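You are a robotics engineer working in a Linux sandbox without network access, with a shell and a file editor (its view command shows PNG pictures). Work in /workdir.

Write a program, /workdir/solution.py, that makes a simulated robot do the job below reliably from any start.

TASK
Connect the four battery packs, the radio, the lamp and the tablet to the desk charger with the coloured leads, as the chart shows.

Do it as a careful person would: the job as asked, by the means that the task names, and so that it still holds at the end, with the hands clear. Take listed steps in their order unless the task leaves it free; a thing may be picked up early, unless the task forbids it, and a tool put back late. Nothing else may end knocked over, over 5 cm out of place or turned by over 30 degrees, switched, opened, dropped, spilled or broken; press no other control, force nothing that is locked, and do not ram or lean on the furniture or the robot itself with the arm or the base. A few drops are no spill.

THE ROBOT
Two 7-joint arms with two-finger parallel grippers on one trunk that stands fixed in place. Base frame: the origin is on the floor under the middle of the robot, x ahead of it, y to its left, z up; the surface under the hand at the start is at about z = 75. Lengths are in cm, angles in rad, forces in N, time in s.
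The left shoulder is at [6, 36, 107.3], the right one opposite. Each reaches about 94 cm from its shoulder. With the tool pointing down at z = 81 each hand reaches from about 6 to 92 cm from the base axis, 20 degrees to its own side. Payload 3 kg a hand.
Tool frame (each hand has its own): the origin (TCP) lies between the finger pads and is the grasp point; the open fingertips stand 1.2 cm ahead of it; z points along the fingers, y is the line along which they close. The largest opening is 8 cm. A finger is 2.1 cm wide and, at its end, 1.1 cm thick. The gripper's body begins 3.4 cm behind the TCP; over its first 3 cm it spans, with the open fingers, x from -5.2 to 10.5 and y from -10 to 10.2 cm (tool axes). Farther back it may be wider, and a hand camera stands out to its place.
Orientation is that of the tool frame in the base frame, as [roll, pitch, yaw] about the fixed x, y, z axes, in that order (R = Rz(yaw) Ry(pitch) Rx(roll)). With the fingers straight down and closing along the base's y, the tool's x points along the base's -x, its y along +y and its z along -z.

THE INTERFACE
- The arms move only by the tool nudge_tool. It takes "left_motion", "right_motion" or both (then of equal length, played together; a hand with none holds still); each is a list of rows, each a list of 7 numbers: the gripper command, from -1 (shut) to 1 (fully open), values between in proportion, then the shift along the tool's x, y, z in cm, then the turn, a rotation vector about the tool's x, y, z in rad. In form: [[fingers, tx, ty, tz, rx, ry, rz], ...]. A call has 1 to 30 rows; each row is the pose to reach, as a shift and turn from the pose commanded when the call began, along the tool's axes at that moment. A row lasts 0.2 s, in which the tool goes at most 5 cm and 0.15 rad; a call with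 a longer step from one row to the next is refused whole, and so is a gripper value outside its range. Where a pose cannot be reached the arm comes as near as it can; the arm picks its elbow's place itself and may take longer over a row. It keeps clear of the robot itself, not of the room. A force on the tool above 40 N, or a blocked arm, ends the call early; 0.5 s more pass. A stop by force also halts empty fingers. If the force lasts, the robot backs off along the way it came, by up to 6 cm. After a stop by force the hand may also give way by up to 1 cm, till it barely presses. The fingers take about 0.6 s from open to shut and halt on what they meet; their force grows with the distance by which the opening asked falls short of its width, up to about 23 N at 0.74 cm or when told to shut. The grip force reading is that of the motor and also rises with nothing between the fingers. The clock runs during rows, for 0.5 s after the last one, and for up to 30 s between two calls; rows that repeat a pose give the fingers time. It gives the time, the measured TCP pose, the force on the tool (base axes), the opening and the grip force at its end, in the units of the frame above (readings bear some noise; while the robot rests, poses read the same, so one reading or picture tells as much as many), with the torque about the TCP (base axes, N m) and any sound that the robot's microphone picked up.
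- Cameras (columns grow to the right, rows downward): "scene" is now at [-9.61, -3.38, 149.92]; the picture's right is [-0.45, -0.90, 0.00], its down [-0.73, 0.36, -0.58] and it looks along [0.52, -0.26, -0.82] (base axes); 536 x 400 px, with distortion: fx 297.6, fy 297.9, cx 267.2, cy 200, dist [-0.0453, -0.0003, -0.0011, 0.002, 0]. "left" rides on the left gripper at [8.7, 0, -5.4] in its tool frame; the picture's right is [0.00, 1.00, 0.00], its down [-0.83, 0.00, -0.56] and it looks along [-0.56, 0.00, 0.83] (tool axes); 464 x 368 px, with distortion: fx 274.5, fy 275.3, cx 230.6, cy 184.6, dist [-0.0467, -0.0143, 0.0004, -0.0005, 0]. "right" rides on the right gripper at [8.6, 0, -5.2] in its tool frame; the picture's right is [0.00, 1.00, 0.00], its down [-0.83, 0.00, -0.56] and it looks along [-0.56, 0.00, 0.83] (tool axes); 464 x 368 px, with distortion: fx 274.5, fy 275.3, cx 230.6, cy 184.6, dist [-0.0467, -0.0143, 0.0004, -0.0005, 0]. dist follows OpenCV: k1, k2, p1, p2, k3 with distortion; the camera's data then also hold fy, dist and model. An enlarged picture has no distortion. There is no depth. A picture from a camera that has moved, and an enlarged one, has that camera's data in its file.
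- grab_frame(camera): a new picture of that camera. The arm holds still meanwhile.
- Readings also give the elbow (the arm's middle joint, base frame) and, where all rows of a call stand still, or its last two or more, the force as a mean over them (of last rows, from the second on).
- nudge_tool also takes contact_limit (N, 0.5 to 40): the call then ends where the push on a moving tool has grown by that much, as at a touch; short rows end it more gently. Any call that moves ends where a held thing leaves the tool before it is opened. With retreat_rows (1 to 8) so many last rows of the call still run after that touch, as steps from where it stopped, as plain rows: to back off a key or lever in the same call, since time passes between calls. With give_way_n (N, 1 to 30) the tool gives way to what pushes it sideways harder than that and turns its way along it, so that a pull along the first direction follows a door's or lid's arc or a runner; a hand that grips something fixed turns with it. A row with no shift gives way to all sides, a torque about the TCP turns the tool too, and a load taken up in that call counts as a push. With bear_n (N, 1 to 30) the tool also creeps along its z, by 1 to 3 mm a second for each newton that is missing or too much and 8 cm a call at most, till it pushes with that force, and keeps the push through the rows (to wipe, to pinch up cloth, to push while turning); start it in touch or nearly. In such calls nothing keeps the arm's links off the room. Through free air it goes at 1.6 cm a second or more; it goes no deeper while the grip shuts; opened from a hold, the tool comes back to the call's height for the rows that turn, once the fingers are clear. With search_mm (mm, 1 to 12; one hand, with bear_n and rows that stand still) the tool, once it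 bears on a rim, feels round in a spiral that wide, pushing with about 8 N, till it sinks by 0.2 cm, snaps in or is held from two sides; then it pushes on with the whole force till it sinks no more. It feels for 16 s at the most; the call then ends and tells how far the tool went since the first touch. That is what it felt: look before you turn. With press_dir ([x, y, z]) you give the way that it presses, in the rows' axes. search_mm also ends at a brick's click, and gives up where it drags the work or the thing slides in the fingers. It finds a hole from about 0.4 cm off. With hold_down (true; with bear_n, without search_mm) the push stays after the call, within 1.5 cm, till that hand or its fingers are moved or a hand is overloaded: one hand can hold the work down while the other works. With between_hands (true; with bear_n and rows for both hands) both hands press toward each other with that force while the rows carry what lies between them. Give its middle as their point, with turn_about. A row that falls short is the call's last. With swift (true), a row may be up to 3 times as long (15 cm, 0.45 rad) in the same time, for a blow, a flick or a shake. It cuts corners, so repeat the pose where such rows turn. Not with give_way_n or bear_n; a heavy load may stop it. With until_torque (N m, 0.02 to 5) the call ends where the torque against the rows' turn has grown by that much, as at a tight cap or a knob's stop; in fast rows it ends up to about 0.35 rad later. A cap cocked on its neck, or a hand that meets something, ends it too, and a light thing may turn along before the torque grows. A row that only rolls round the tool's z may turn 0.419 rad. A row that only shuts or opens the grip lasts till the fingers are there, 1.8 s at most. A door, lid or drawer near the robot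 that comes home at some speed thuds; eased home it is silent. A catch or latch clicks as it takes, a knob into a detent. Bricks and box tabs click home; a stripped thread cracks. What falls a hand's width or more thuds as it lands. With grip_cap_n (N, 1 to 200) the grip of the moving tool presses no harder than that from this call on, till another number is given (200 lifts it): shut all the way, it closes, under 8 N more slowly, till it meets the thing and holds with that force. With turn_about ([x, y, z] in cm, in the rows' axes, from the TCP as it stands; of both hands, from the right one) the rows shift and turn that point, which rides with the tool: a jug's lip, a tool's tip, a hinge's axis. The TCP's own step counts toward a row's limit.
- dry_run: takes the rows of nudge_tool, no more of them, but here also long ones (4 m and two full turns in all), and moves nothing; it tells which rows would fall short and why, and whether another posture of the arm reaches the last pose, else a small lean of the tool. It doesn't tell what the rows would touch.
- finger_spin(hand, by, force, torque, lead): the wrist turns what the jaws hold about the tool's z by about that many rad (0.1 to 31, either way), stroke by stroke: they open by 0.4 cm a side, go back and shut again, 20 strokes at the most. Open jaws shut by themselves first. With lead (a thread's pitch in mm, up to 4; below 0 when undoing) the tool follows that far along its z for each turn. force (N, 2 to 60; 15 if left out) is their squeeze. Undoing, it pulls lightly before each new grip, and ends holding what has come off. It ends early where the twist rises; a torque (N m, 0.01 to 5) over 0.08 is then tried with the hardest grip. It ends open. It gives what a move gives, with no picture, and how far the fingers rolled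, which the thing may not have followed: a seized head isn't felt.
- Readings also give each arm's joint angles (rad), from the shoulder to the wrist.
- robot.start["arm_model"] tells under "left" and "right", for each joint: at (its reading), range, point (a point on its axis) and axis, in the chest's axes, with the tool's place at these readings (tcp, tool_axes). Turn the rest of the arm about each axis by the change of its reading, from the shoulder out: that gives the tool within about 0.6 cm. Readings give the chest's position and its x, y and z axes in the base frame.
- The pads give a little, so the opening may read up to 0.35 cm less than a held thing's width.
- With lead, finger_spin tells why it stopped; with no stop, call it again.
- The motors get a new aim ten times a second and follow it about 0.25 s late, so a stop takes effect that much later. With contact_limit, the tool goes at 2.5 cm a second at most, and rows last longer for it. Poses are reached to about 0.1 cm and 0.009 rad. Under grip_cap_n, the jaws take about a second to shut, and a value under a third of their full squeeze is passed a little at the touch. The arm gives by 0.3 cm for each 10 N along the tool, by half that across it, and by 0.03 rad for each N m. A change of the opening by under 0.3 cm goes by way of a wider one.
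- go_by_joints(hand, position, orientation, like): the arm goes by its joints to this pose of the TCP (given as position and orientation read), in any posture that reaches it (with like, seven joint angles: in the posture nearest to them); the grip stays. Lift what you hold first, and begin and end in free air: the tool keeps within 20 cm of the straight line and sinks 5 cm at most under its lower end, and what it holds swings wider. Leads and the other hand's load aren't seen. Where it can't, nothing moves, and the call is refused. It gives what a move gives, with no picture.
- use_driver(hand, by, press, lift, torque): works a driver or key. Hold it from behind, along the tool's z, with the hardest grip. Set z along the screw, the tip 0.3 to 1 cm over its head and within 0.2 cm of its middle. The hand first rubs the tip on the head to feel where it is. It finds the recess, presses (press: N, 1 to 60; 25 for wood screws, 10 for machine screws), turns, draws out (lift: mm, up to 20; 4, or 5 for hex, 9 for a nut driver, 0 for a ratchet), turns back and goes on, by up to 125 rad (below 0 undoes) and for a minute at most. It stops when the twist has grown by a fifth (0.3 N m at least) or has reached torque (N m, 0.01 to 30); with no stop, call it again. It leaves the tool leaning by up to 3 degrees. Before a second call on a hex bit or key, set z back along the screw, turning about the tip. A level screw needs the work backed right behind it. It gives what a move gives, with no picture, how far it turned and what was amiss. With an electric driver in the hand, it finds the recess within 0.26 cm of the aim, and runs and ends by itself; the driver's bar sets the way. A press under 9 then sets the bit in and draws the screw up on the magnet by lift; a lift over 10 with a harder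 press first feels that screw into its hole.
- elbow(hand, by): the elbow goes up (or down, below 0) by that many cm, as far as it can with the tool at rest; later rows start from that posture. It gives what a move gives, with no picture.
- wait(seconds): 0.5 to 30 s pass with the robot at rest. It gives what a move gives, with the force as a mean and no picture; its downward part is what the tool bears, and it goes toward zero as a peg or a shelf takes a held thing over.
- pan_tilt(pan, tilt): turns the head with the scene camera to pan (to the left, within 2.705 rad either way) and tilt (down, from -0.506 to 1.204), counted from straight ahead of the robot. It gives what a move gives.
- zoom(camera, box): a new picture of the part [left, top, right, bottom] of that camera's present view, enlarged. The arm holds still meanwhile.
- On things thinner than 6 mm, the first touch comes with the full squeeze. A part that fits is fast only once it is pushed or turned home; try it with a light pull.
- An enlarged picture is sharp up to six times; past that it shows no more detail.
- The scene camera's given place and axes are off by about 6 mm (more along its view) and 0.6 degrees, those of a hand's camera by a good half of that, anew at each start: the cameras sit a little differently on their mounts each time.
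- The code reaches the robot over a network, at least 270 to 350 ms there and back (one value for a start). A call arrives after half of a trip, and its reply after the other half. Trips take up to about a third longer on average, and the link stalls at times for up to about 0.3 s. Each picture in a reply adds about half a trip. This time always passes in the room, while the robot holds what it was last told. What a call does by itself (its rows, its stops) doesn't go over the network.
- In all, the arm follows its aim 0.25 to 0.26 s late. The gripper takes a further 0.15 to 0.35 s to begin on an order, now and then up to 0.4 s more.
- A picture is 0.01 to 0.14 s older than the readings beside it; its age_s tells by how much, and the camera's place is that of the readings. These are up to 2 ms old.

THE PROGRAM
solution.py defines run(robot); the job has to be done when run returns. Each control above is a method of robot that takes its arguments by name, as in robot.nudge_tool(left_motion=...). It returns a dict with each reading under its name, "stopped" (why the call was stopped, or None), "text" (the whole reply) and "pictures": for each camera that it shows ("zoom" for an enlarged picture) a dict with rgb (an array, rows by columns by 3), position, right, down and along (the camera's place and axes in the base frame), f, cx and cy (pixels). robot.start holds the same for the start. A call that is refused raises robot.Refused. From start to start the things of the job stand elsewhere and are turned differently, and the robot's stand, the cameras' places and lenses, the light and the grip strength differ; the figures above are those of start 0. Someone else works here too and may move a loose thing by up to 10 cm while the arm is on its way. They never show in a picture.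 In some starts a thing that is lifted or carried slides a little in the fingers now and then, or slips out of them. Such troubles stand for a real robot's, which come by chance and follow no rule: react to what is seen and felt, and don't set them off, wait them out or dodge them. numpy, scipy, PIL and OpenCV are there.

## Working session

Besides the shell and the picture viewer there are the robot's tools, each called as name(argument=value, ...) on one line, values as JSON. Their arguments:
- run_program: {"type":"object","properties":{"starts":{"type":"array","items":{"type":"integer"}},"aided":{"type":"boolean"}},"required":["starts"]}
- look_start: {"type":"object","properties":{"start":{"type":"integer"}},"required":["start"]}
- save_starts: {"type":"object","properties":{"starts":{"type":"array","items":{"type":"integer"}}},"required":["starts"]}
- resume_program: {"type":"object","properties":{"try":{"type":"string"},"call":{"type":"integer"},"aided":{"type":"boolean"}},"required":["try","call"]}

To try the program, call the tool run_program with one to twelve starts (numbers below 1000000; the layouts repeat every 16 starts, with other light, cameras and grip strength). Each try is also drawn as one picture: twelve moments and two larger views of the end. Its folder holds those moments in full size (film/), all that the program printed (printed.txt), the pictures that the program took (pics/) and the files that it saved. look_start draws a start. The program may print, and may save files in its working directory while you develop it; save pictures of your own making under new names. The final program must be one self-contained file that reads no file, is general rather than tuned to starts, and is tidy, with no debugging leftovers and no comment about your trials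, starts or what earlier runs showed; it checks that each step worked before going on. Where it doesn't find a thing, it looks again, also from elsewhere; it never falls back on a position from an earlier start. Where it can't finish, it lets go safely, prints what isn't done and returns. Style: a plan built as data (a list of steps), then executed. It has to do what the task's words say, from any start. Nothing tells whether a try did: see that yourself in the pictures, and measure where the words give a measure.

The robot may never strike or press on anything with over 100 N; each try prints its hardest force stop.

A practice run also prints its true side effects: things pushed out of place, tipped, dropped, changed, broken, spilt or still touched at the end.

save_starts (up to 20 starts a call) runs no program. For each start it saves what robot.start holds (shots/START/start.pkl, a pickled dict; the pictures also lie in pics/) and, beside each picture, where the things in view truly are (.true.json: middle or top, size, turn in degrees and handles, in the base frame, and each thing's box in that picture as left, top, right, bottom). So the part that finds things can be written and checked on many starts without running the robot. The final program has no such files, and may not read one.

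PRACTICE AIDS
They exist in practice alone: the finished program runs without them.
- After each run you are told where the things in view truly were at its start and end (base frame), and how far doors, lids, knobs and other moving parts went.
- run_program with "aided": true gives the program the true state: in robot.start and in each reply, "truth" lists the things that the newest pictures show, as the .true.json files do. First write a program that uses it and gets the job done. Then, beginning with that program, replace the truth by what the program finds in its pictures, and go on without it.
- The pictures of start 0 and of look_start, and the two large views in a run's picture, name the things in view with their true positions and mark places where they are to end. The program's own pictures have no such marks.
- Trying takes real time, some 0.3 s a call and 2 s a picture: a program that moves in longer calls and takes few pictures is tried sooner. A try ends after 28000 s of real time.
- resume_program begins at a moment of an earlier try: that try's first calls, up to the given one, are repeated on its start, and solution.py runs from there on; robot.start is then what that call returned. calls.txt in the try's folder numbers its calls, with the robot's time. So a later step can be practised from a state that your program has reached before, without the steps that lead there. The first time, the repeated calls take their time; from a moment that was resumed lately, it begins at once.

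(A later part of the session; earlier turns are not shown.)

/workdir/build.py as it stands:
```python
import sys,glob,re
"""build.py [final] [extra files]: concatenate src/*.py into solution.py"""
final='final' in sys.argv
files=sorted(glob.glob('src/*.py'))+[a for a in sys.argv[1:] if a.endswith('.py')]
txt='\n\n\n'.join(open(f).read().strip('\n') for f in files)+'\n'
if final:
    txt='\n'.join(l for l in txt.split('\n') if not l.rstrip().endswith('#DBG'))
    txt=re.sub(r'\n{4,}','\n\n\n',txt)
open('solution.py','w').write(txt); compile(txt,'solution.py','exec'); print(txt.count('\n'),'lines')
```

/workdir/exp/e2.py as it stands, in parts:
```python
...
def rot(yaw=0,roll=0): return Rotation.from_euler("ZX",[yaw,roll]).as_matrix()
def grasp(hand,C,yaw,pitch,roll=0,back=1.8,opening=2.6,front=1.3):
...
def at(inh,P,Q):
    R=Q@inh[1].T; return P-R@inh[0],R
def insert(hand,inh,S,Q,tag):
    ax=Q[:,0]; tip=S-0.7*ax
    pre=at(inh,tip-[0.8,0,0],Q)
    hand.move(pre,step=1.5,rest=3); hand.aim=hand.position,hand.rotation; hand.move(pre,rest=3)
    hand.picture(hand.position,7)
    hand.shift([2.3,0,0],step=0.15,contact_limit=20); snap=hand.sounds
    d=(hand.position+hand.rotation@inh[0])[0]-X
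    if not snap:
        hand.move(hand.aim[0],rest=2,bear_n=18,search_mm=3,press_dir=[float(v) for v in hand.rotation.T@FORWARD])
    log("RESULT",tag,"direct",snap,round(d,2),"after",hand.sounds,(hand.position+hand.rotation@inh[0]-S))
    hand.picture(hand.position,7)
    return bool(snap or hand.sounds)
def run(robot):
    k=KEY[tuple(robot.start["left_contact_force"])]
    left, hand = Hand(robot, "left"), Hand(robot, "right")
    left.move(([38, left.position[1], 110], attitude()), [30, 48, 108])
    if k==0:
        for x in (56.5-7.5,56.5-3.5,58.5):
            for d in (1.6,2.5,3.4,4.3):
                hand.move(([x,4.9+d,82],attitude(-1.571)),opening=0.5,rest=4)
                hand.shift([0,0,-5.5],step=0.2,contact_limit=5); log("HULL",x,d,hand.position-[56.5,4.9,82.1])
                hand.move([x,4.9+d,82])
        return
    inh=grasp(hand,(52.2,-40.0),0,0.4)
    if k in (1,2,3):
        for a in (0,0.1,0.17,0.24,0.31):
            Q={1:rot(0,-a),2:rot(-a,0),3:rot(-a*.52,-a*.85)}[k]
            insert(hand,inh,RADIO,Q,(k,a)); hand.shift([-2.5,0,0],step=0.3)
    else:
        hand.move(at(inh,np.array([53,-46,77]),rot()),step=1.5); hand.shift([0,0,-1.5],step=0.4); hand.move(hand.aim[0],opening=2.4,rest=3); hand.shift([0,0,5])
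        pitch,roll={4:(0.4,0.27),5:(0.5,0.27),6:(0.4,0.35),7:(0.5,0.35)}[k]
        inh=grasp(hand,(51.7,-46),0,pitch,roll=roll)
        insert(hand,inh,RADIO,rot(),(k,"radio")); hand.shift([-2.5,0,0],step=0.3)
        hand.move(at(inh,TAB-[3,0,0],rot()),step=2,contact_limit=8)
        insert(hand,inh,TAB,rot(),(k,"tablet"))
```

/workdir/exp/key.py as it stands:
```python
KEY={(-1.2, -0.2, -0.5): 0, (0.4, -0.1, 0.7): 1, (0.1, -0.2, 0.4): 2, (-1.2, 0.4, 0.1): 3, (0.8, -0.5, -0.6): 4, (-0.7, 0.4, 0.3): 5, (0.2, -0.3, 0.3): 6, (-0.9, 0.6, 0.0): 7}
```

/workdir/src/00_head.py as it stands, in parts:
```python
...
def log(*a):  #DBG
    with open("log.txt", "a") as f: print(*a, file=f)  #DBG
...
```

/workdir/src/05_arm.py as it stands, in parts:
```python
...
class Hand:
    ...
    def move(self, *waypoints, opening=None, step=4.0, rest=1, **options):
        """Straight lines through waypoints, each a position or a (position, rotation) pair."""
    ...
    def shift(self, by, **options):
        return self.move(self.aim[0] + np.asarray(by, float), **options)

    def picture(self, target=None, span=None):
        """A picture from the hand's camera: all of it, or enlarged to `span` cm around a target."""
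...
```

View /workdir/view/a.png

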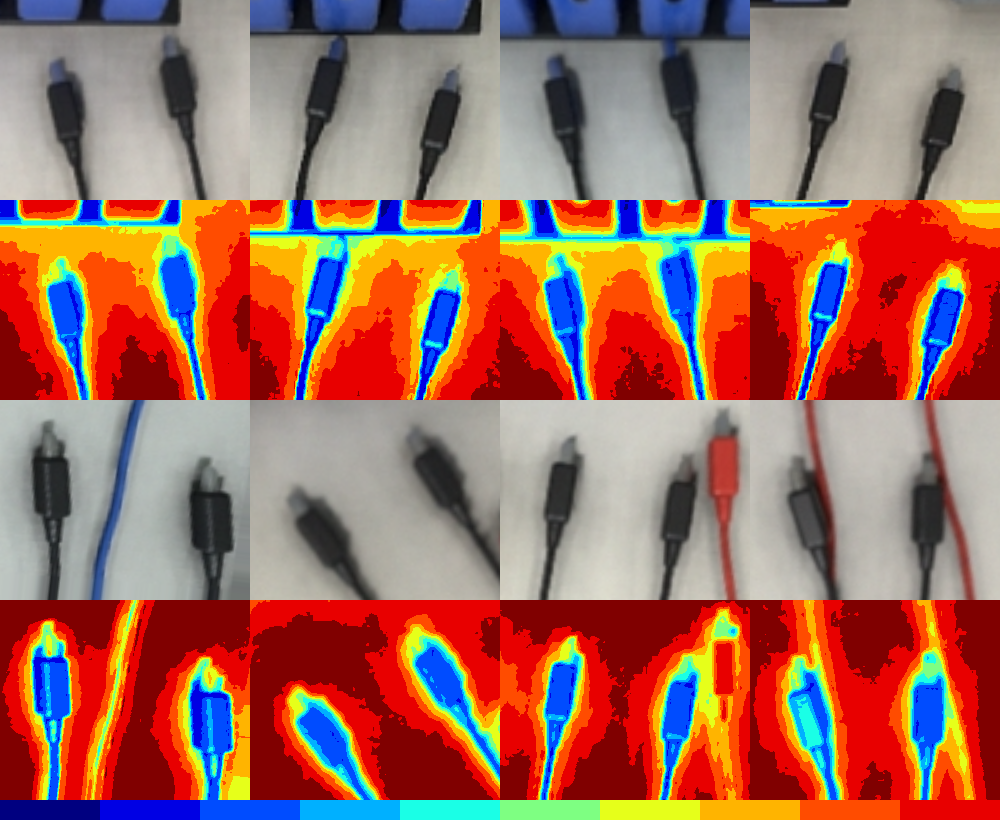

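```bash
cd /workdir && python - <<'E'
s=open('exp/e2.py').read()
a=s.index('    if k==0:'); 
s=s[:a]+'''    pitch,back={0:(0.45,2.0),1:(0.55,2.0),2:(0.4,2.1),3:(0.5,2.1)}[k]
    inh=grasp(hand,(52.2,-40.0),0,pitch,back=back)
    for roll,yaw in ((0.17,0.17),(0.14,0.21),(0.11,0.25),(0.17,0.23),(0.2,0.15),(0.2,0.23)):
        Q=rot(-yaw,-roll)
        hand.move(at(inh,TAB+[-2.2,2.5,0],Q),step=2,rest=3)
        hand.shift([0,-4,0],step=0.2,contact_limit=4)
        log("ROOM",roll,yaw,(hand.position+hand.rotation@inh[0]+0.7*Q[:,0]-TAB)[1].round(2))
        hand.shift([0,1,0])
        insert(hand,inh,TAB,Q,(k,roll,yaw)); hand.shift([-2.5,0.2,0],step=0.3)
'''
s=s.replace("    hand.picture(hand.position,7)\n","")
open('exp/e2.py','w').write(s)
E
python build.py exp/key.py exp/e2.py
```

```text
587 lines
```

run_program(starts=[0,16,32,48])

```text
start 0: the program ran to its end; ended at 205 s after 57 calls; force stops 0; side effects: cs green lead b is still touched; picture: runs/014_start0/film.png
truly, at the start (base frame, cm): yellow charging lead middle [34.5, 1.0, 75.2]; yellow barrel plug middle [46.7, 2.2, 75.5], turned -95.0 degrees; yellow barrel plug middle [46.3, -2.6, 75.5], turned -95.0 degrees; black charging lead middle [41.4, -8.7, 75.2]; black barrel plug middle [52.7, -3.7, 75.5], turned -77.0 degrees; black barrel plug middle [53.8, -8.4, 75.5], turned -77.0 degrees; red charging lead middle [37.9, -17.7, 75.2]; red barrel plug middle [49.4, -13.0, 75.5], turned -79.0 degrees; red barrel plug middle [50.1, -17.8, 75.5], turned -80.0 degrees; blue charging lead middle [32.5, -24.7, 75.3]; blue barrel plug middle [44.0, -26.0, 75.5], turned -111.0 degrees; blue barrel plug middle [44.0, -30.7, 75.5], turned -111.0 degrees; green charging lead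 middle [41.9, -33.6, 75.2]; green flat plug middle [54.1, -35.8, 75.4], turned -111.0 degrees; green small plug middle [52.2, -40.2, 75.4], turned -112.0 degrees; orange charging lead middle [33.3, -44.0, 75.2]
truly, at the end (base frame, cm): yellow charging lead middle [34.5, 1.0, 75.2]; yellow barrel plug middle [46.7, 2.2, 75.5], turned -95.0 degrees; yellow barrel plug middle [46.3, -2.6, 75.5], turned -95.0 degrees; black charging lead middle [41.4, -8.7, 75.2]; black barrel plug middle [52.7, -3.7, 75.5], turned -77.0 degrees; black barrel plug middle [53.8, -8.4, 75.5], turned -77.0 degrees; red charging lead middle [37.9, -17.7, 75.2]; red barrel plug middle [49.4, -13.0, 75.5], turned -79.0 degrees; red barrel plug middle [50.1, -17.8, 75.5], turned -80.0 degrees; blue charging lead middle [32.5, -24.7, 75.3]; blue barrel plug middle [44.0, -26.0, 75.5], turned -111.0 degrees; blue barrel plug middle [44.0, -30.7, 75.5], turned -111.0 degrees; green charging lead middle [43.2, -49.4, 76.3]; green flat plug middle [54.3, -36.4, 75.4], turned -52.0 degrees; green small plug middle [52.4, -60.4, 78.7], turned -96.0 degrees; orange charging lead middle [33.3, -44.0, 75.2]

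start 16: the program ran to its end; ended at 195 s after 57 calls; force stops 1, the hardest at 40 N; side effects: cs green lead b is still touched; picture: runs/014_start16/film.png
truly, at the start (base frame, cm): yellow charging lead middle [34.5, 1.0, 75.2]; yellow barrel plug middle [46.7, 2.2, 75.5], turned -95.0 degrees; yellow barrel plug middle [46.3, -2.6, 75.5], turned -95.0 degrees; black charging lead middle [41.4, -8.7, 75.2]; black barrel plug middle [52.7, -3.7, 75.5], turned -77.0 degrees; black barrel plug middle [53.8, -8.4, 75.5], turned -77.0 degrees; red charging lead middle [37.9, -17.7, 75.2]; red barrel plug middle [49.4, -13.0, 75.5], turned -79.0 degrees; red barrel plug middle [50.1, -17.8, 75.5], turned -80.0 degrees; blue charging lead middle [32.5, -24.7, 75.3]; blue barrel plug middle [44.0, -26.0, 75.5], turned -111.0 degrees; blue barrel plug middle [44.0, -30.7, 75.5], turned -111.0 degrees; green charging lead middle [41.9, -33.6, 75.2]; green flat plug middle [54.1, -35.8, 75.4], turned -111.0 degrees; green small plug middle [52.2, -40.2, 75.4], turned -112.0 degrees; orange charging lead middle [33.3, -44.0, 75.2]
truly, at the end (base frame, cm): yellow charging lead middle [34.5, 1.0, 75.2]; yellow barrel plug middle [46.7, 2.2, 75.5], turned -95.0 degrees; yellow barrel plug middle [46.3, -2.6, 75.5], turned -95.0 degrees; black charging lead middle [41.4, -8.7, 75.2]; black barrel plug middle [52.7, -3.7, 75.5], turned -77.0 degrees; black barrel plug middle [53.8, -8.4, 75.5], turned -77.0 degrees; red charging lead middle [37.9, -17.7, 75.2]; red barrel plug middle [49.4, -13.0, 75.5], turned -79.0 degrees; red barrel plug middle [50.1, -17.8, 75.5], turned -80.0 degrees; blue charging lead middle [32.5, -24.7, 75.3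]; blue barrel plug middle [44.0, -26.0, 75.5], turned -111.0 degrees; blue barrel plug middle [44.0, -30.7, 75.5], turned -111.0 degrees; green charging lead middle [43.2, -49.0, 76.0]; green flat plug middle [54.3, -36.5, 75.4], turned -53.0 degrees; green small plug middle [52.5, -59.9, 78.6], turned -103.0 degrees; orange charging lead middle [33.3, -44.0, 75.2]

start 32: the program ran to its end; ended at 195 s after 57 calls; force stops 4, the hardest at 66 N; side effects: cs green lead b is still touched; picture: runs/014_start32/film.png
truly, at the start (base frame, cm): yellow charging lead middle [34.5, 1.0, 75.2]; yellow barrel plug middle [46.7, 2.2, 75.5], turned -95.0 degrees; yellow barrel plug middle [46.3, -2.6, 75.5], turned -95.0 degrees; black charging lead middle [41.4, -8.7, 75.2]; black barrel plug middle [52.7, -3.7, 75.5], turned -77.0 degrees; black barrel plug middle [53.8, -8.4, 75.5], turned -77.0 degrees; red charging lead middle [37.9, -17.7, 75.2]; red barrel plug middle [49.4, -13.0, 75.5], turned -79.0 degrees; red barrel plug middle [50.1, -17.8, 75.5], turned -80.0 degrees; blue charging lead middle [32.5, -24.7, 75.3]; blue barrel plug middle [44.0, -26.0, 75.5], turned -111.0 degrees; blue barrel plug middle [44.0, -30.7, 75.5], turned -111.0 degrees; green charging lead middle [41.9, -33.6, 75.2]; green flat plug middle [54.1, -35.8, 75.4], turned -111.0 degrees; green small plug middle [52.2, -40.2, 75.4], turned -112.0 degrees; orange charging lead middle [33.3, -44.0, 75.2]
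truly, at the end (base frame, cm): yellow charging lead middle [34.5, 1.0, 75.2]; yellow barrel plug middle [46.7, 2.2, 75.5], turned -95.0 degrees; yellow barrel plug middle [46.3, -2.6, 75.5], turned -95.0 degrees; black charging lead middle [41.4, -8.7, 75.2]; black barrel plug middle [52.7, -3.7, 75.5], turned -77.0 degrees; black barrel plug middle [53.8, -8.4, 75.5], turned -77.0 degrees; red charging lead middle [37.9, -17.7, 75.2]; red barrel plug middle [49.4, -13.0, 75.5], turned -79.0 degrees; red barrel plug middle [50.1, -17.8, 75.5], turned -80.0 degrees; blue charging lead middle [32.5, -24.7, 75.3]; blue barrel plug middle [44.0, -26.0, 75.5], turned -111.0 degrees; blue barrel plug middle [44.0, -30.7, 75.5], turned -111.0 degrees; green charging lead middle [42.8, -48.7, 76.2]; green flat plug middle [54.3, -36.5, 75.4], turned -52.0 degrees; green small plug middle [51.9, -59.7, 78.3], turned -101.0 degrees; orange charging lead middle [33.3, -44.0, 75.2]

start 48: the program ran to its end; ended at 200 s after 57 calls; force stops 0; side effects: cs green lead b is still touched; picture: runs/014_start48/film.png
truly, at the start (base frame, cm): yellow charging lead middle [34.5, 1.0, 75.2]; yellow barrel plug middle [46.7, 2.2, 75.5], turned -95.0 degrees; yellow barrel plug middle [46.3, -2.6, 75.5], turned -95.0 degrees; black charging lead middle [41.4, -8.7, 75.2]; black barrel plug middle [52.7, -3.7, 75.5], turned -77.0 degrees; black barrel plug middle [53.8, -8.4, 75.5], turned -77.0 degrees; red charging lead middle [37.9, -17.7, 75.2]; red barrel plug middle [49.4, -13.0, 75.5], turned -79.0 degrees; red barrel plug middle [50.1, -17.8, 75.5], turned -80.0 degrees; blue charging lead middle [32.5, -24.7, 75.3]; blue barrel plug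 middle [44.0, -26.0, 75.5], turned -111.0 degrees; blue barrel plug middle [44.0, -30.7, 75.5], turned -111.0 degrees; green charging lead middle [41.9, -33.6, 75.2]; green flat plug middle [54.1, -35.8, 75.4], turned -111.0 degrees; green small plug middle [52.2, -40.2, 75.4], turned -112.0 degrees; orange charging lead middle [33.3, -44.0, 75.2]
truly, at the end (base frame, cm): yellow charging lead middle [34.5, 1.0, 75.2]; yellow barrel plug middle [46.7, 2.2, 75.5], turned -95.0 degrees; yellow barrel plug middle [46.3, -2.6, 75.5], turned -95.0 degrees; black charging lead middle [41.4, -8.7, 75.2]; black barrel plug middle [52.7, -3.7, 75.5], turned -77.0 degrees; black barrel plug middle [53.8, -8.4, 75.5], turned -77.0 degrees; red charging lead middle [37.9, -17.7, 75.2]; red barrel plug middle [49.4, -13.0, 75.5], turned -79.0 degrees; red barrel plug middle [50.1, -17.8, 75.5], turned -80.0 degrees; blue charging lead middle [32.5, -24.7, 75.3]; blue barrel plug middle [44.0, -26.0, 75.5], turned -111.0 degrees; green charging lead middle [43.2, -49.3, 76.1]; green small plug middle [52.5, -60.2, 78.6], turned -99.0 degrees; grey sock tub middle [39.0, 44.0, 76.7], turned -90.0 degrees; white dish middle [37.5, 24.0, 76.0], turned -90.0 degrees; charging chart middle [74.9, -26.0, 93.4], turned -92.0 degrees
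```

```bash
cd /workdir && R=$(ls runs | tail -1 | cut -c1-3); for s in 0 16 32 48; do grep -v "^    " runs/${R}_start$s/log.txt | cut -c1-160; done; sed -n 7,22p runs/${R}_start0/log.txt | cut -c1-170 | sed 's/ q \[[^]]*\]//'
```

```text
grasp [-1.26  0.    1.93] 1.19
ROOM 0.17 0.17 -0.71
RESULT (0, 0.17, 0.17) direct [] -0.74 after [] [-0.79  0.11 -0.3 ]
ROOM 0.14 0.21 -0.63
RESULT (0, 0.14, 0.21) direct [] -0.9 after ['snap'] [-0.29  0.06 -0.04]
ROOM 0.11 0.25 -0.58
RESULT (0, 0.11, 0.25) direct [] -0.94 after ['snap'] [-0.23  0.13  0.39]
ROOM 0.17 0.23 -0.94
RESULT (0, 0.17, 0.23) direct [] -0.95 after ['snap'] [-0.18  0.1   0.17]
ROOM 0.2 0.15 -0.92
RESULT (0, 0.2, 0.15) direct [] -0.57 after [] [-0.29  0.11  0.28]
ROOM 0.2 0.23 -1.19
RESULT (0, 0.2, 0.23) direct [] -1.12 after [] [-0.37  0.06  0.3 ]
grasp [-1.05  0.    2.11] 1.2
ROOM 0.17 0.17 -0.82
RESULT (1, 0.17, 0.17) direct [] -0.65 after ['snap'] [-0.29  0.05  0.36]
ROOM 0.14 0.21 -0.83
RESULT (1, 0.14, 0.21) direct [] -0.81 after ['snap'] [-0.27  0.08  0.17]
ROOM 0.11 0.25 -0.77
RESULT (1, 0.11, 0.25) direct [] -0.66 after [] [-0.65  0.15 -0.09]
ROOM 0.17 0.23 -1.03
RESULT (1, 0.17, 0.23) direct [] -0.55 after [] [-0.82  0.02 -0.44]
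ROOM 0.2 0.15 -1.03
RESULT (1, 0.2, 0.15) direct [] -0.37 after ['snap'] [-0.2   0.02 -0.05]
ROOM 0.2 0.23 -1.31
RESULT (1, 0.2, 0.23) direct [] -0.59 after [] [-0.62  0.15 -0.24]
grasp [-1.49  0.    1.88] 1.19
ROOM 0.17 0.17 -0.73
RESULT (2, 0.17, 0.17) direct [] -1.04 after [] [-0.6   0.09  0.22]
ROOM 0.14 0.21 -0.77
RESULT (2, 0.14, 0.21) direct [] -0.79 after [] [-0.85 -0.57  0.57]
ROOM 0.11 0.25 -0.57
RESULT (2, 0.11, 0.25) direct [] -1.08 after ['snap'] [-0.11  0.13  0.42]
ROOM 0.17 0.23 -0.89
RESULT (2, 0.17, 0.23) direct [] -0.88 after [] [-0.8   0.63 -0.1 ]
ROOM 0.2 0.15 -0.91
RESULT (2, 0.2, 0.15) direct [] -0.68 after [] [-0.56  0.4   0.19]
ROOM 0.2 0.23 1.68
RESULT (2, 0.2, 0.23) direct [] -0.94 after [] [-0.81  0.45  0.04]
grasp [-1.24  0.    2.06] 1.16
ROOM 0.17 0.17 -0.79
RESULT (3, 0.17, 0.17) direct [] -0.41 after [] [-0.3   0.06  0.23]
ROOM 0.14 0.21 -0.68
RESULT (3, 0.14, 0.21) direct [] -0.61 after [] [-0.17  0.09 -0.08]
ROOM 0.11 0.25 -0.66
RESULT (3, 0.11, 0.25) direct [] -0.57 after ['snap'] [-0.05  0.09 -0.3 ]
ROOM 0.17 0.23 -1.0
RESULT (3, 0.17, 0.23) direct [] -0.58 after ['snap'] [ 0.03  0.01 -0.22]
ROOM 0.2 0.15 -1.02
RESULT (3, 0.2, 0.15) direct [] -0.27 after [] [-0.05 -0.02  0.02]
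ROOM 0.2 0.23 -1.22
RESULT (3, 0.2, 0.23) direct [] -0.61 after [] [-0.14  0.14 -0.05]
grasp [-1.26  0.    1.93] 1.19
    19s grasp [ 50.47 -40.02  81.62] [-0.    0.    0.45] err [-0.05 -0.03  0.01] F [-0.4, 1.4, 0.9] w 1.19  
    23s run [ 52.27 -57.8   79.55] [-0.17  0.17  0.45] err [-0.12 -0.14 -0.22] F [0.7, 0.3, -0.7] w 1.19  
    27s run [ 52.4  -60.77  79.68] [-0.17  0.17  0.45] err [ 0.01  0.89 -0.09] F [-0.3, 2.1, -0.4] w 1.19 stopped in row 18 (right
ROOM 0.17 0.17 -0.71
    29s run [ 52.4  -59.77  79.52] [-0.17  0.17  0.45] err [ 0.    0.   -0.16] F [0.4, -0.2, 0.5] w 1.19  
    30s insert [ 53.1  -60.05  79.72] [-0.18  0.17  0.45] err [-0.   -0.   -0.05] F [-0.3, -0.3, -0.9] w 1.19  
    32s insert [ 53.   -60.04  79.84] [-0.18  0.17  0.45] err [-0.1   0.01  0.07] F [0.1, -0.1, 0.3] w 1.19  
    35s insert [ 53.83 -60.1   79.77] [-0.15  0.16  0.46] err [-1.57 -0.05 -0.  ] F [-2.1, 0.3, -0.5] w 1.19 stopped in row 12 (ri
    53s insert [ 53.78 -60.04  79.44] [-0.14  0.23  0.46] err [-0.05  0.06 -0.33] F [-8.9, -1.9, -9.7] w 1.2  ['the right tool wen
RESULT (0, 0.17, 0.17) direct [] -0.74 after [] [-0.79  0.11 -0.3 ]
    55s run [ 51.72 -59.67  79.74] [-0.15  0.23  0.47] err [0.44 0.17 0.3 ] F [0.5, 0.1, -0.7] w 1.19  
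    57s run [ 52.8  -57.43  80.28] [-0.22  0.14  0.45] err [0.39 0.19 0.5 ] F [-0.1, -0.2, -0.2] w 1.19  
    62s run [ 52.83 -60.6   80.12] [-0.22  0.14  0.45] err [ 0.03  0.83 -0.16] F [0.2, 0.4, 0.2] w 1.19 stopped in row 19 (right h
ROOM 0.14 0.21 -0.63
    63s run [ 52.65 -59.71  80.07] [-0.22  0.14  0.45] err [-0.18 -0.11 -0.05] F [0.3, 0.6, 0.2] w 1.19  
```

```bash
cd /workdir && ls && cat build.py dev.py && for f in src/00_head.py src/02_const.py src/05_arm.py src/10_view.py src/15_colours.py; do echo "=== $f"; cat $f; done
```

```text
build.py
dev.py
exp
kin.py
lib0.py
mont.py
ov.py
pics
runs
shots
sock.py
solution.py
src
start0
t1.py
t2.py
t3.py
t4.py
tri.py
view
import sys,glob,re
"""build.py [final] [extra files]: concatenate src/*.py into solution.py"""
final='final' in sys.argv
files=sorted(glob.glob('src/*.py'))+[a for a in sys.argv[1:] if a.endswith('.py')]
txt='\n\n\n'.join(open(f).read().strip('\n') for f in files)+'\n'
if final:
    txt='\n'.join(l for l in txt.split('\n') if not l.rstrip().endswith('#DBG'))
    txt=re.sub(r'\n{4,}','\n\n\n',txt)
open('solution.py','w').write(txt); compile(txt,'solution.py','exec'); print(txt.count('\n'),'lines')
import glob,pickle,re,sys,json,time
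for f in sorted(glob.glob('/workdir/src/*.py')): exec(compile(open(f).read(),f,'exec'))
np.set_printoptions(precision=3,suppress=True,linewidth=200)
def L(s,n,run='009'): return list(pickle.load(open(f'runs/{run}_start{s}/{n}.pkl','rb'))['pictures'].values())[0]
def rough(s): return [float(x) for x in re.search(r'ROUGH (\S+) (\S+)',open(f'runs/009_start{s}/printed.txt').read()).groups()]
S9=(0,2,5,7,8,10,13,14)
=== src/00_head.py
import re

import cv2
import numpy as np
from scipy import ndimage
from scipy.optimize import least_squares
from scipy.spatial.transform import Rotation
import pickle, time, traceback, sys  #DBG
np.set_printoptions(precision=2, suppress=True, linewidth=200)  #DBG
T0 = time.time()  #DBG
def log(*a):  #DBG
    with open("log.txt", "a") as f: print(*a, file=f)  #DBG
def log_move(h, options):  #DBG
    r = h.reply; s = h.side  #DBG
    who = [f.name for f in traceback.extract_stack()[-5:-2] if f.name not in ("move", "shift", "play")][-1]  #DBG
    extra = [l[:200] for l in r["text"].split("\n") if not l.startswith(("left_", "right_", "chest", "head ", "head_", "time_s", "stopped in", "stops so")) and "allow a turn" not in l]  #DBG
    e = Rotation.from_matrix(h.rotation @ np.diag([-1., 1, -1])).as_euler("ZXY") * [1, -1, -1]  #DBG
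    log(f"    {r['time_s']:.0f}s {who}", h.position, e, "err", h.position - h.aim[0], "F", h.force.round(1).tolist(), "w", h.width, "q", np.round(r[s + "_joint angles"], 1).tolist(), (r["stopped"] or "")[:60], extra or "")  #DBG
=== src/02_const.py
PORTS = ("port 1", "port 2", "port 3", "port 4", "port A", "port B", "port C")
DEVICES = ("pack 1", "pack 2", "pack 3", "pack 4", "radio", "lamp", "tablet")
TABLE = 75.0
=== src/05_arm.py
# ---------------------------------------------------------------- arm

CAMERA_IN_TOOL = np.array([8.65, 0.0, -5.3])
CAMERA_AXES_IN_TOOL = np.array([[0, 1, 0], [-0.827, 0, -0.5625], [-0.5625, 0, 0.827]]).T
FORWARD, UP = np.array([1.0, 0, 0]), np.array([0, 0, 1.0])


def attitude(yaw=0.0, pitch=0.0, roll=0.0):
    """Fingers down, pointing forward by `pitch` and to the right by `roll`, the camera facing `yaw`."""
    return Rotation.from_euler("ZXY", [yaw, -roll, -pitch]).as_matrix() @ np.diag([-1.0, 1, -1])


def heading(yaw):
    return np.array([np.cos(yaw), np.sin(yaw), 0.0])


def angle_between(first, second):
    return Rotation.from_matrix(first.T @ second).magnitude()


class Hand:
    """One arm, moved by poses in the base frame."""

    def __init__(self, robot, side):
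        self.robot, self.side = robot, side
        self.mount = np.zeros(6)
        self.take(robot.start)
        self.aim = self.position, self.rotation
        self.opening = 8.0
        self.sounds = []

    def take(self, reply):
        self.reply = reply
        self.position = np.array(reply[self.side + "_position"], float)
        self.rotation = Rotation.from_euler("xyz", reply[self.side + "_orientation"]).as_matrix()
        self.width = reply[self.side + "_grip_width"]
        self.force = np.array(reply[self.side + "_contact_force"], float)

    def play(self, poses, **options):
        """One call through the given poses; true if it ran to its end."""
        start, axes = self.aim
        rows = [[self.opening / 4 - 1, *map(float, axes.T @ (position - start)),
                 *map(float, Rotation.from_matrix(axes.T @ rotation).as_rotvec())] for position, rotation in poses]
        self.take(self.robot.nudge_tool(**{self.side + "_motion": rows}, **options))
        self.sounds += re.findall(r"heard: (.*)", self.reply["text"])
        self.aim = poses[-1]
        log_move(self, options)  #DBG
        astray = np.linalg.norm(self.position - self.aim[0]) > 0.6 or angle_between(self.rotation, self.aim[1]) > 0.05
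        if self.reply["stopped"] or astray or "search_mm" in options:
            self.aim = self.position, self.rotation
        return not (self.reply["stopped"] or astray)

    def move(self, *waypoints, opening=None, step=4.0, rest=1, **options):
        """Straight lines through waypoints, each a position or a (position, rotation) pair."""
        if opening is not None:
            self.opening = opening
        poses = [self.aim]
        for waypoint in waypoints:
            start, axes = poses[-1]
            end, rotation = waypoint if isinstance(waypoint, tuple) else (waypoint, axes)
            shift, turn = np.asarray(end, float) - start, Rotation.from_matrix(axes.T @ rotation).as_rotvec()
            count = int(max(1, np.ceil(np.linalg.norm(shift) / step), np.ceil(np.linalg.norm(turn) / 0.12)))
            poses += [(start + shift * k, axes @ Rotation.from_rotvec(turn * k).as_matrix())
                      for k in np.arange(1, count + 1) / count]
        poses = poses[1:] + poses[-1:] * rest
        self.sounds = []
        for first in range(0, len(poses), 30):
            arrived = self.play(poses[first:first + 30], **options)
            if self.reply["stopped"]:
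                break
        return arrived

    def shift(self, by, **options):
        return self.move(self.aim[0] + np.asarray(by, float), **options)

    def picture(self, target=None, span=None):
        """A picture from the hand's camera: all of it, or enlarged to `span` cm around a target."""
        if target is None:
            return View(self.robot.grab_frame(camera=self.side)["pictures"][self.side], self.mount)
        lens = self.robot.start["pictures"][self.side]
        size = np.array(lens["rgb"].shape[1::-1], float)
        seen = ((target - self.position) @ self.rotation - CAMERA_IN_TOOL) @ CAMERA_AXES_IN_TOOL
        half = size / 2 * np.clip(span * lens["f"] / seen[2] / size[0], 1 / 6, 1)
        middle = np.clip(seen[:2] / seen[2] * lens["f"] + (lens["cx"], lens["cy"]), half, size - half)
        box = [int(edge) for edge in (*(middle - half), *(middle + half))]
        return View(self.robot.zoom(camera=self.side, box=box)["pictures"]["zoom"], self.mount)


def pose_to_see(target, distance, rotation, above=0.0):
    """The hand's pose from which its camera has the target `above` rad over the picture's middle."""
    sight = CAMERA_AXES_IN_TOOL @ np.array([0, -np.sin(above), np.cos(above)])
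    return np.asarray(target, float) - rotation @ (CAMERA_IN_TOOL + distance * sight), rotation
=== src/10_view.py
# ---------------------------------------------------------------- pictures

class View:
    """A picture with its camera; `mount` corrects the camera's given place and axes."""

    def __init__(self, picture, mount=None, fingers=()):
        self.picture, self.fingers = picture, fingers
        self.rgb = np.asarray(picture["rgb"], np.float32)
        self.focal = np.array([picture["f"], picture.get("fy", picture["f"])], float)
        self.centre = np.array([picture["cx"], picture["cy"]], float)
        dist = picture.get("dist")
        self.dist = np.zeros(5) if dist is None else np.asarray(dist, float)
        self.set_mount(np.zeros(6) if mount is None else mount)

    def set_mount(self, mount):
        axes = np.array([self.picture[k] for k in ("right", "down", "along")], float).T
        self.position = np.asarray(self.picture["position"], float) + axes @ mount[:3]
        self.axes = axes @ Rotation.from_rotvec(mount[3:6]).as_matrix()

    def project(self, points):
        q = (np.asarray(points, float) - self.position) @ self.axes
        depth = np.maximum(q[..., 2], 0.5)
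        x, y = q[..., 0] / depth, q[..., 1] / depth
        k1, k2, p1, p2, k3 = self.dist
        r2 = np.minimum(x * x + y * y, 1.6)
        gain = 1 + r2 * (k1 + r2 * (k2 + r2 * k3))
        xd = x * gain + 2 * p1 * x * y + p2 * (r2 + 2 * x * x)
        yd = y * gain + 2 * p2 * x * y + p1 * (r2 + 2 * y * y)
        return np.stack([xd, yd], -1) * self.focal + self.centre

    def rays(self, pixels):
        matrix = np.array([[self.focal[0], 0, self.centre[0]], [0, self.focal[1], self.centre[1]], [0, 0, 1]])
        xy = cv2.undistortPoints(np.asarray(pixels, float).reshape(-1, 1, 2), matrix, self.dist)[:, 0]
        return np.c_[xy, np.ones(len(xy))] @ self.axes.T

    def on_plane(self, pixels, axis, value):
        """Where the pixels' rays meet the plane `coordinate[axis] == value`."""
        rays = self.rays(pixels)
        return self.position + rays * ((value - self.position[axis]) / rays[:, axis])[:, None]

    def sample(self, points, image=None):
        """The picture (or an image of its size) at a grid of points, and which of them are in it."""
        image = self.rgb if image is None else image
        uv = self.project(points).astype(np.float32)
        height, width = image.shape[:2]
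        inside = (uv[..., 0] >= 0) & (uv[..., 0] <= width - 1) & (uv[..., 1] >= 0) & (uv[..., 1] <= height - 1)
        return cv2.remap(image, uv[..., 0], uv[..., 1], cv2.INTER_LINEAR, borderMode=cv2.BORDER_REPLICATE), inside

    def sort_colours(self, tint):
        """Works out the colour masks; `tint` is the table's colour in this camera."""
        self.blocked = np.zeros(self.rgb.shape[:2], np.float32)
        for corners in self.fingers:
            cv2.fillConvexPoly(self.blocked, cv2.convexHull(self.project(corners).round().astype(np.int32)), 1.0)
        shade = (self.rgb / tint).astype(np.float32)
        plain = (np.ptp(shade, axis=-1) < 0.25 * shade.max(-1)) & (self.blocked == 0)
        brightness = np.percentile(shade.mean(-1)[plain], 70) if plain.mean() > 0.05 else 0.6
        self.masks = colour_masks(cv2.GaussianBlur(self.rgb, (0, 0), 0.6), tint * np.clip(brightness, 0.45, 1.5))
        for mask in self.masks.values():
            mask *= 1 - self.blocked
        return self

    def covered(self, colour):
        """Where the fingers or a lead of another colour may hide something of this colour."""
        others = sum(mask for other, mask in self.masks.items() if other not in (colour, "black"))
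        return np.maximum(np.minimum(others, 1), self.blocked).astype(np.float32)


def grid(xs, ys, zs):
    """Points of an axis-parallel plane: one argument is a number, the other two are ranges."""
    return np.squeeze(np.stack(np.meshgrid(xs, ys, zs, indexing="ij"), -1))


def peaks(score, floor, size):
    rows, cols = np.nonzero((score == ndimage.maximum_filter(score, size)) & (score > floor))
    return sorted(zip(rows, cols), key=lambda at: -score[at])
=== src/15_colours.py
# ---------------------------------------------------------------- colours

# hue, how far it may be off (degrees), full saturation
HUES = {"red": (0, 11, 0.7), "orange": (22, 11, 0.7), "yellow": (45, 12, 0.7),
        "green": (127, 40, 0.48), "blue": (217, 18, 0.65), "purple": (254, 18, 0.45)}
COLOURS = (*HUES, "black")


def colour_masks(rgb, white):
    """For each lead colour, how much of each pixel (0 to 1) has it; `white` is the light background's colour."""
    red, green, blue = np.moveaxis(rgb / np.asarray(white, np.float32), -1, 0)
    warm, fresh = red - (green + blue) / 2, (green - blue) * 0.866
    value = np.maximum(np.maximum(red, green), blue)
    hue, chroma = np.degrees(np.arctan2(fresh, warm)), np.hypot(warm, fresh)
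    saturation = chroma / (value + 0.05)
    masks = {}
    for colour, (middle, reach, full) in HUES.items():
        off = np.abs((hue - middle + 180) % 360 - 180)
        masks[colour] = (np.clip((saturation / full - 0.2) / 0.6, 0, 1) * np.clip((reach - off) / 4 + 0.5, 0, 1)
                         * np.clip((chroma - 0.05) / 0.05, 0, 1))
    masks["black"] = np.clip((0.52 - value) / 0.24, 0, 1) * np.clip((0.13 - chroma) / 0.05, 0, 1)
    return masks
```

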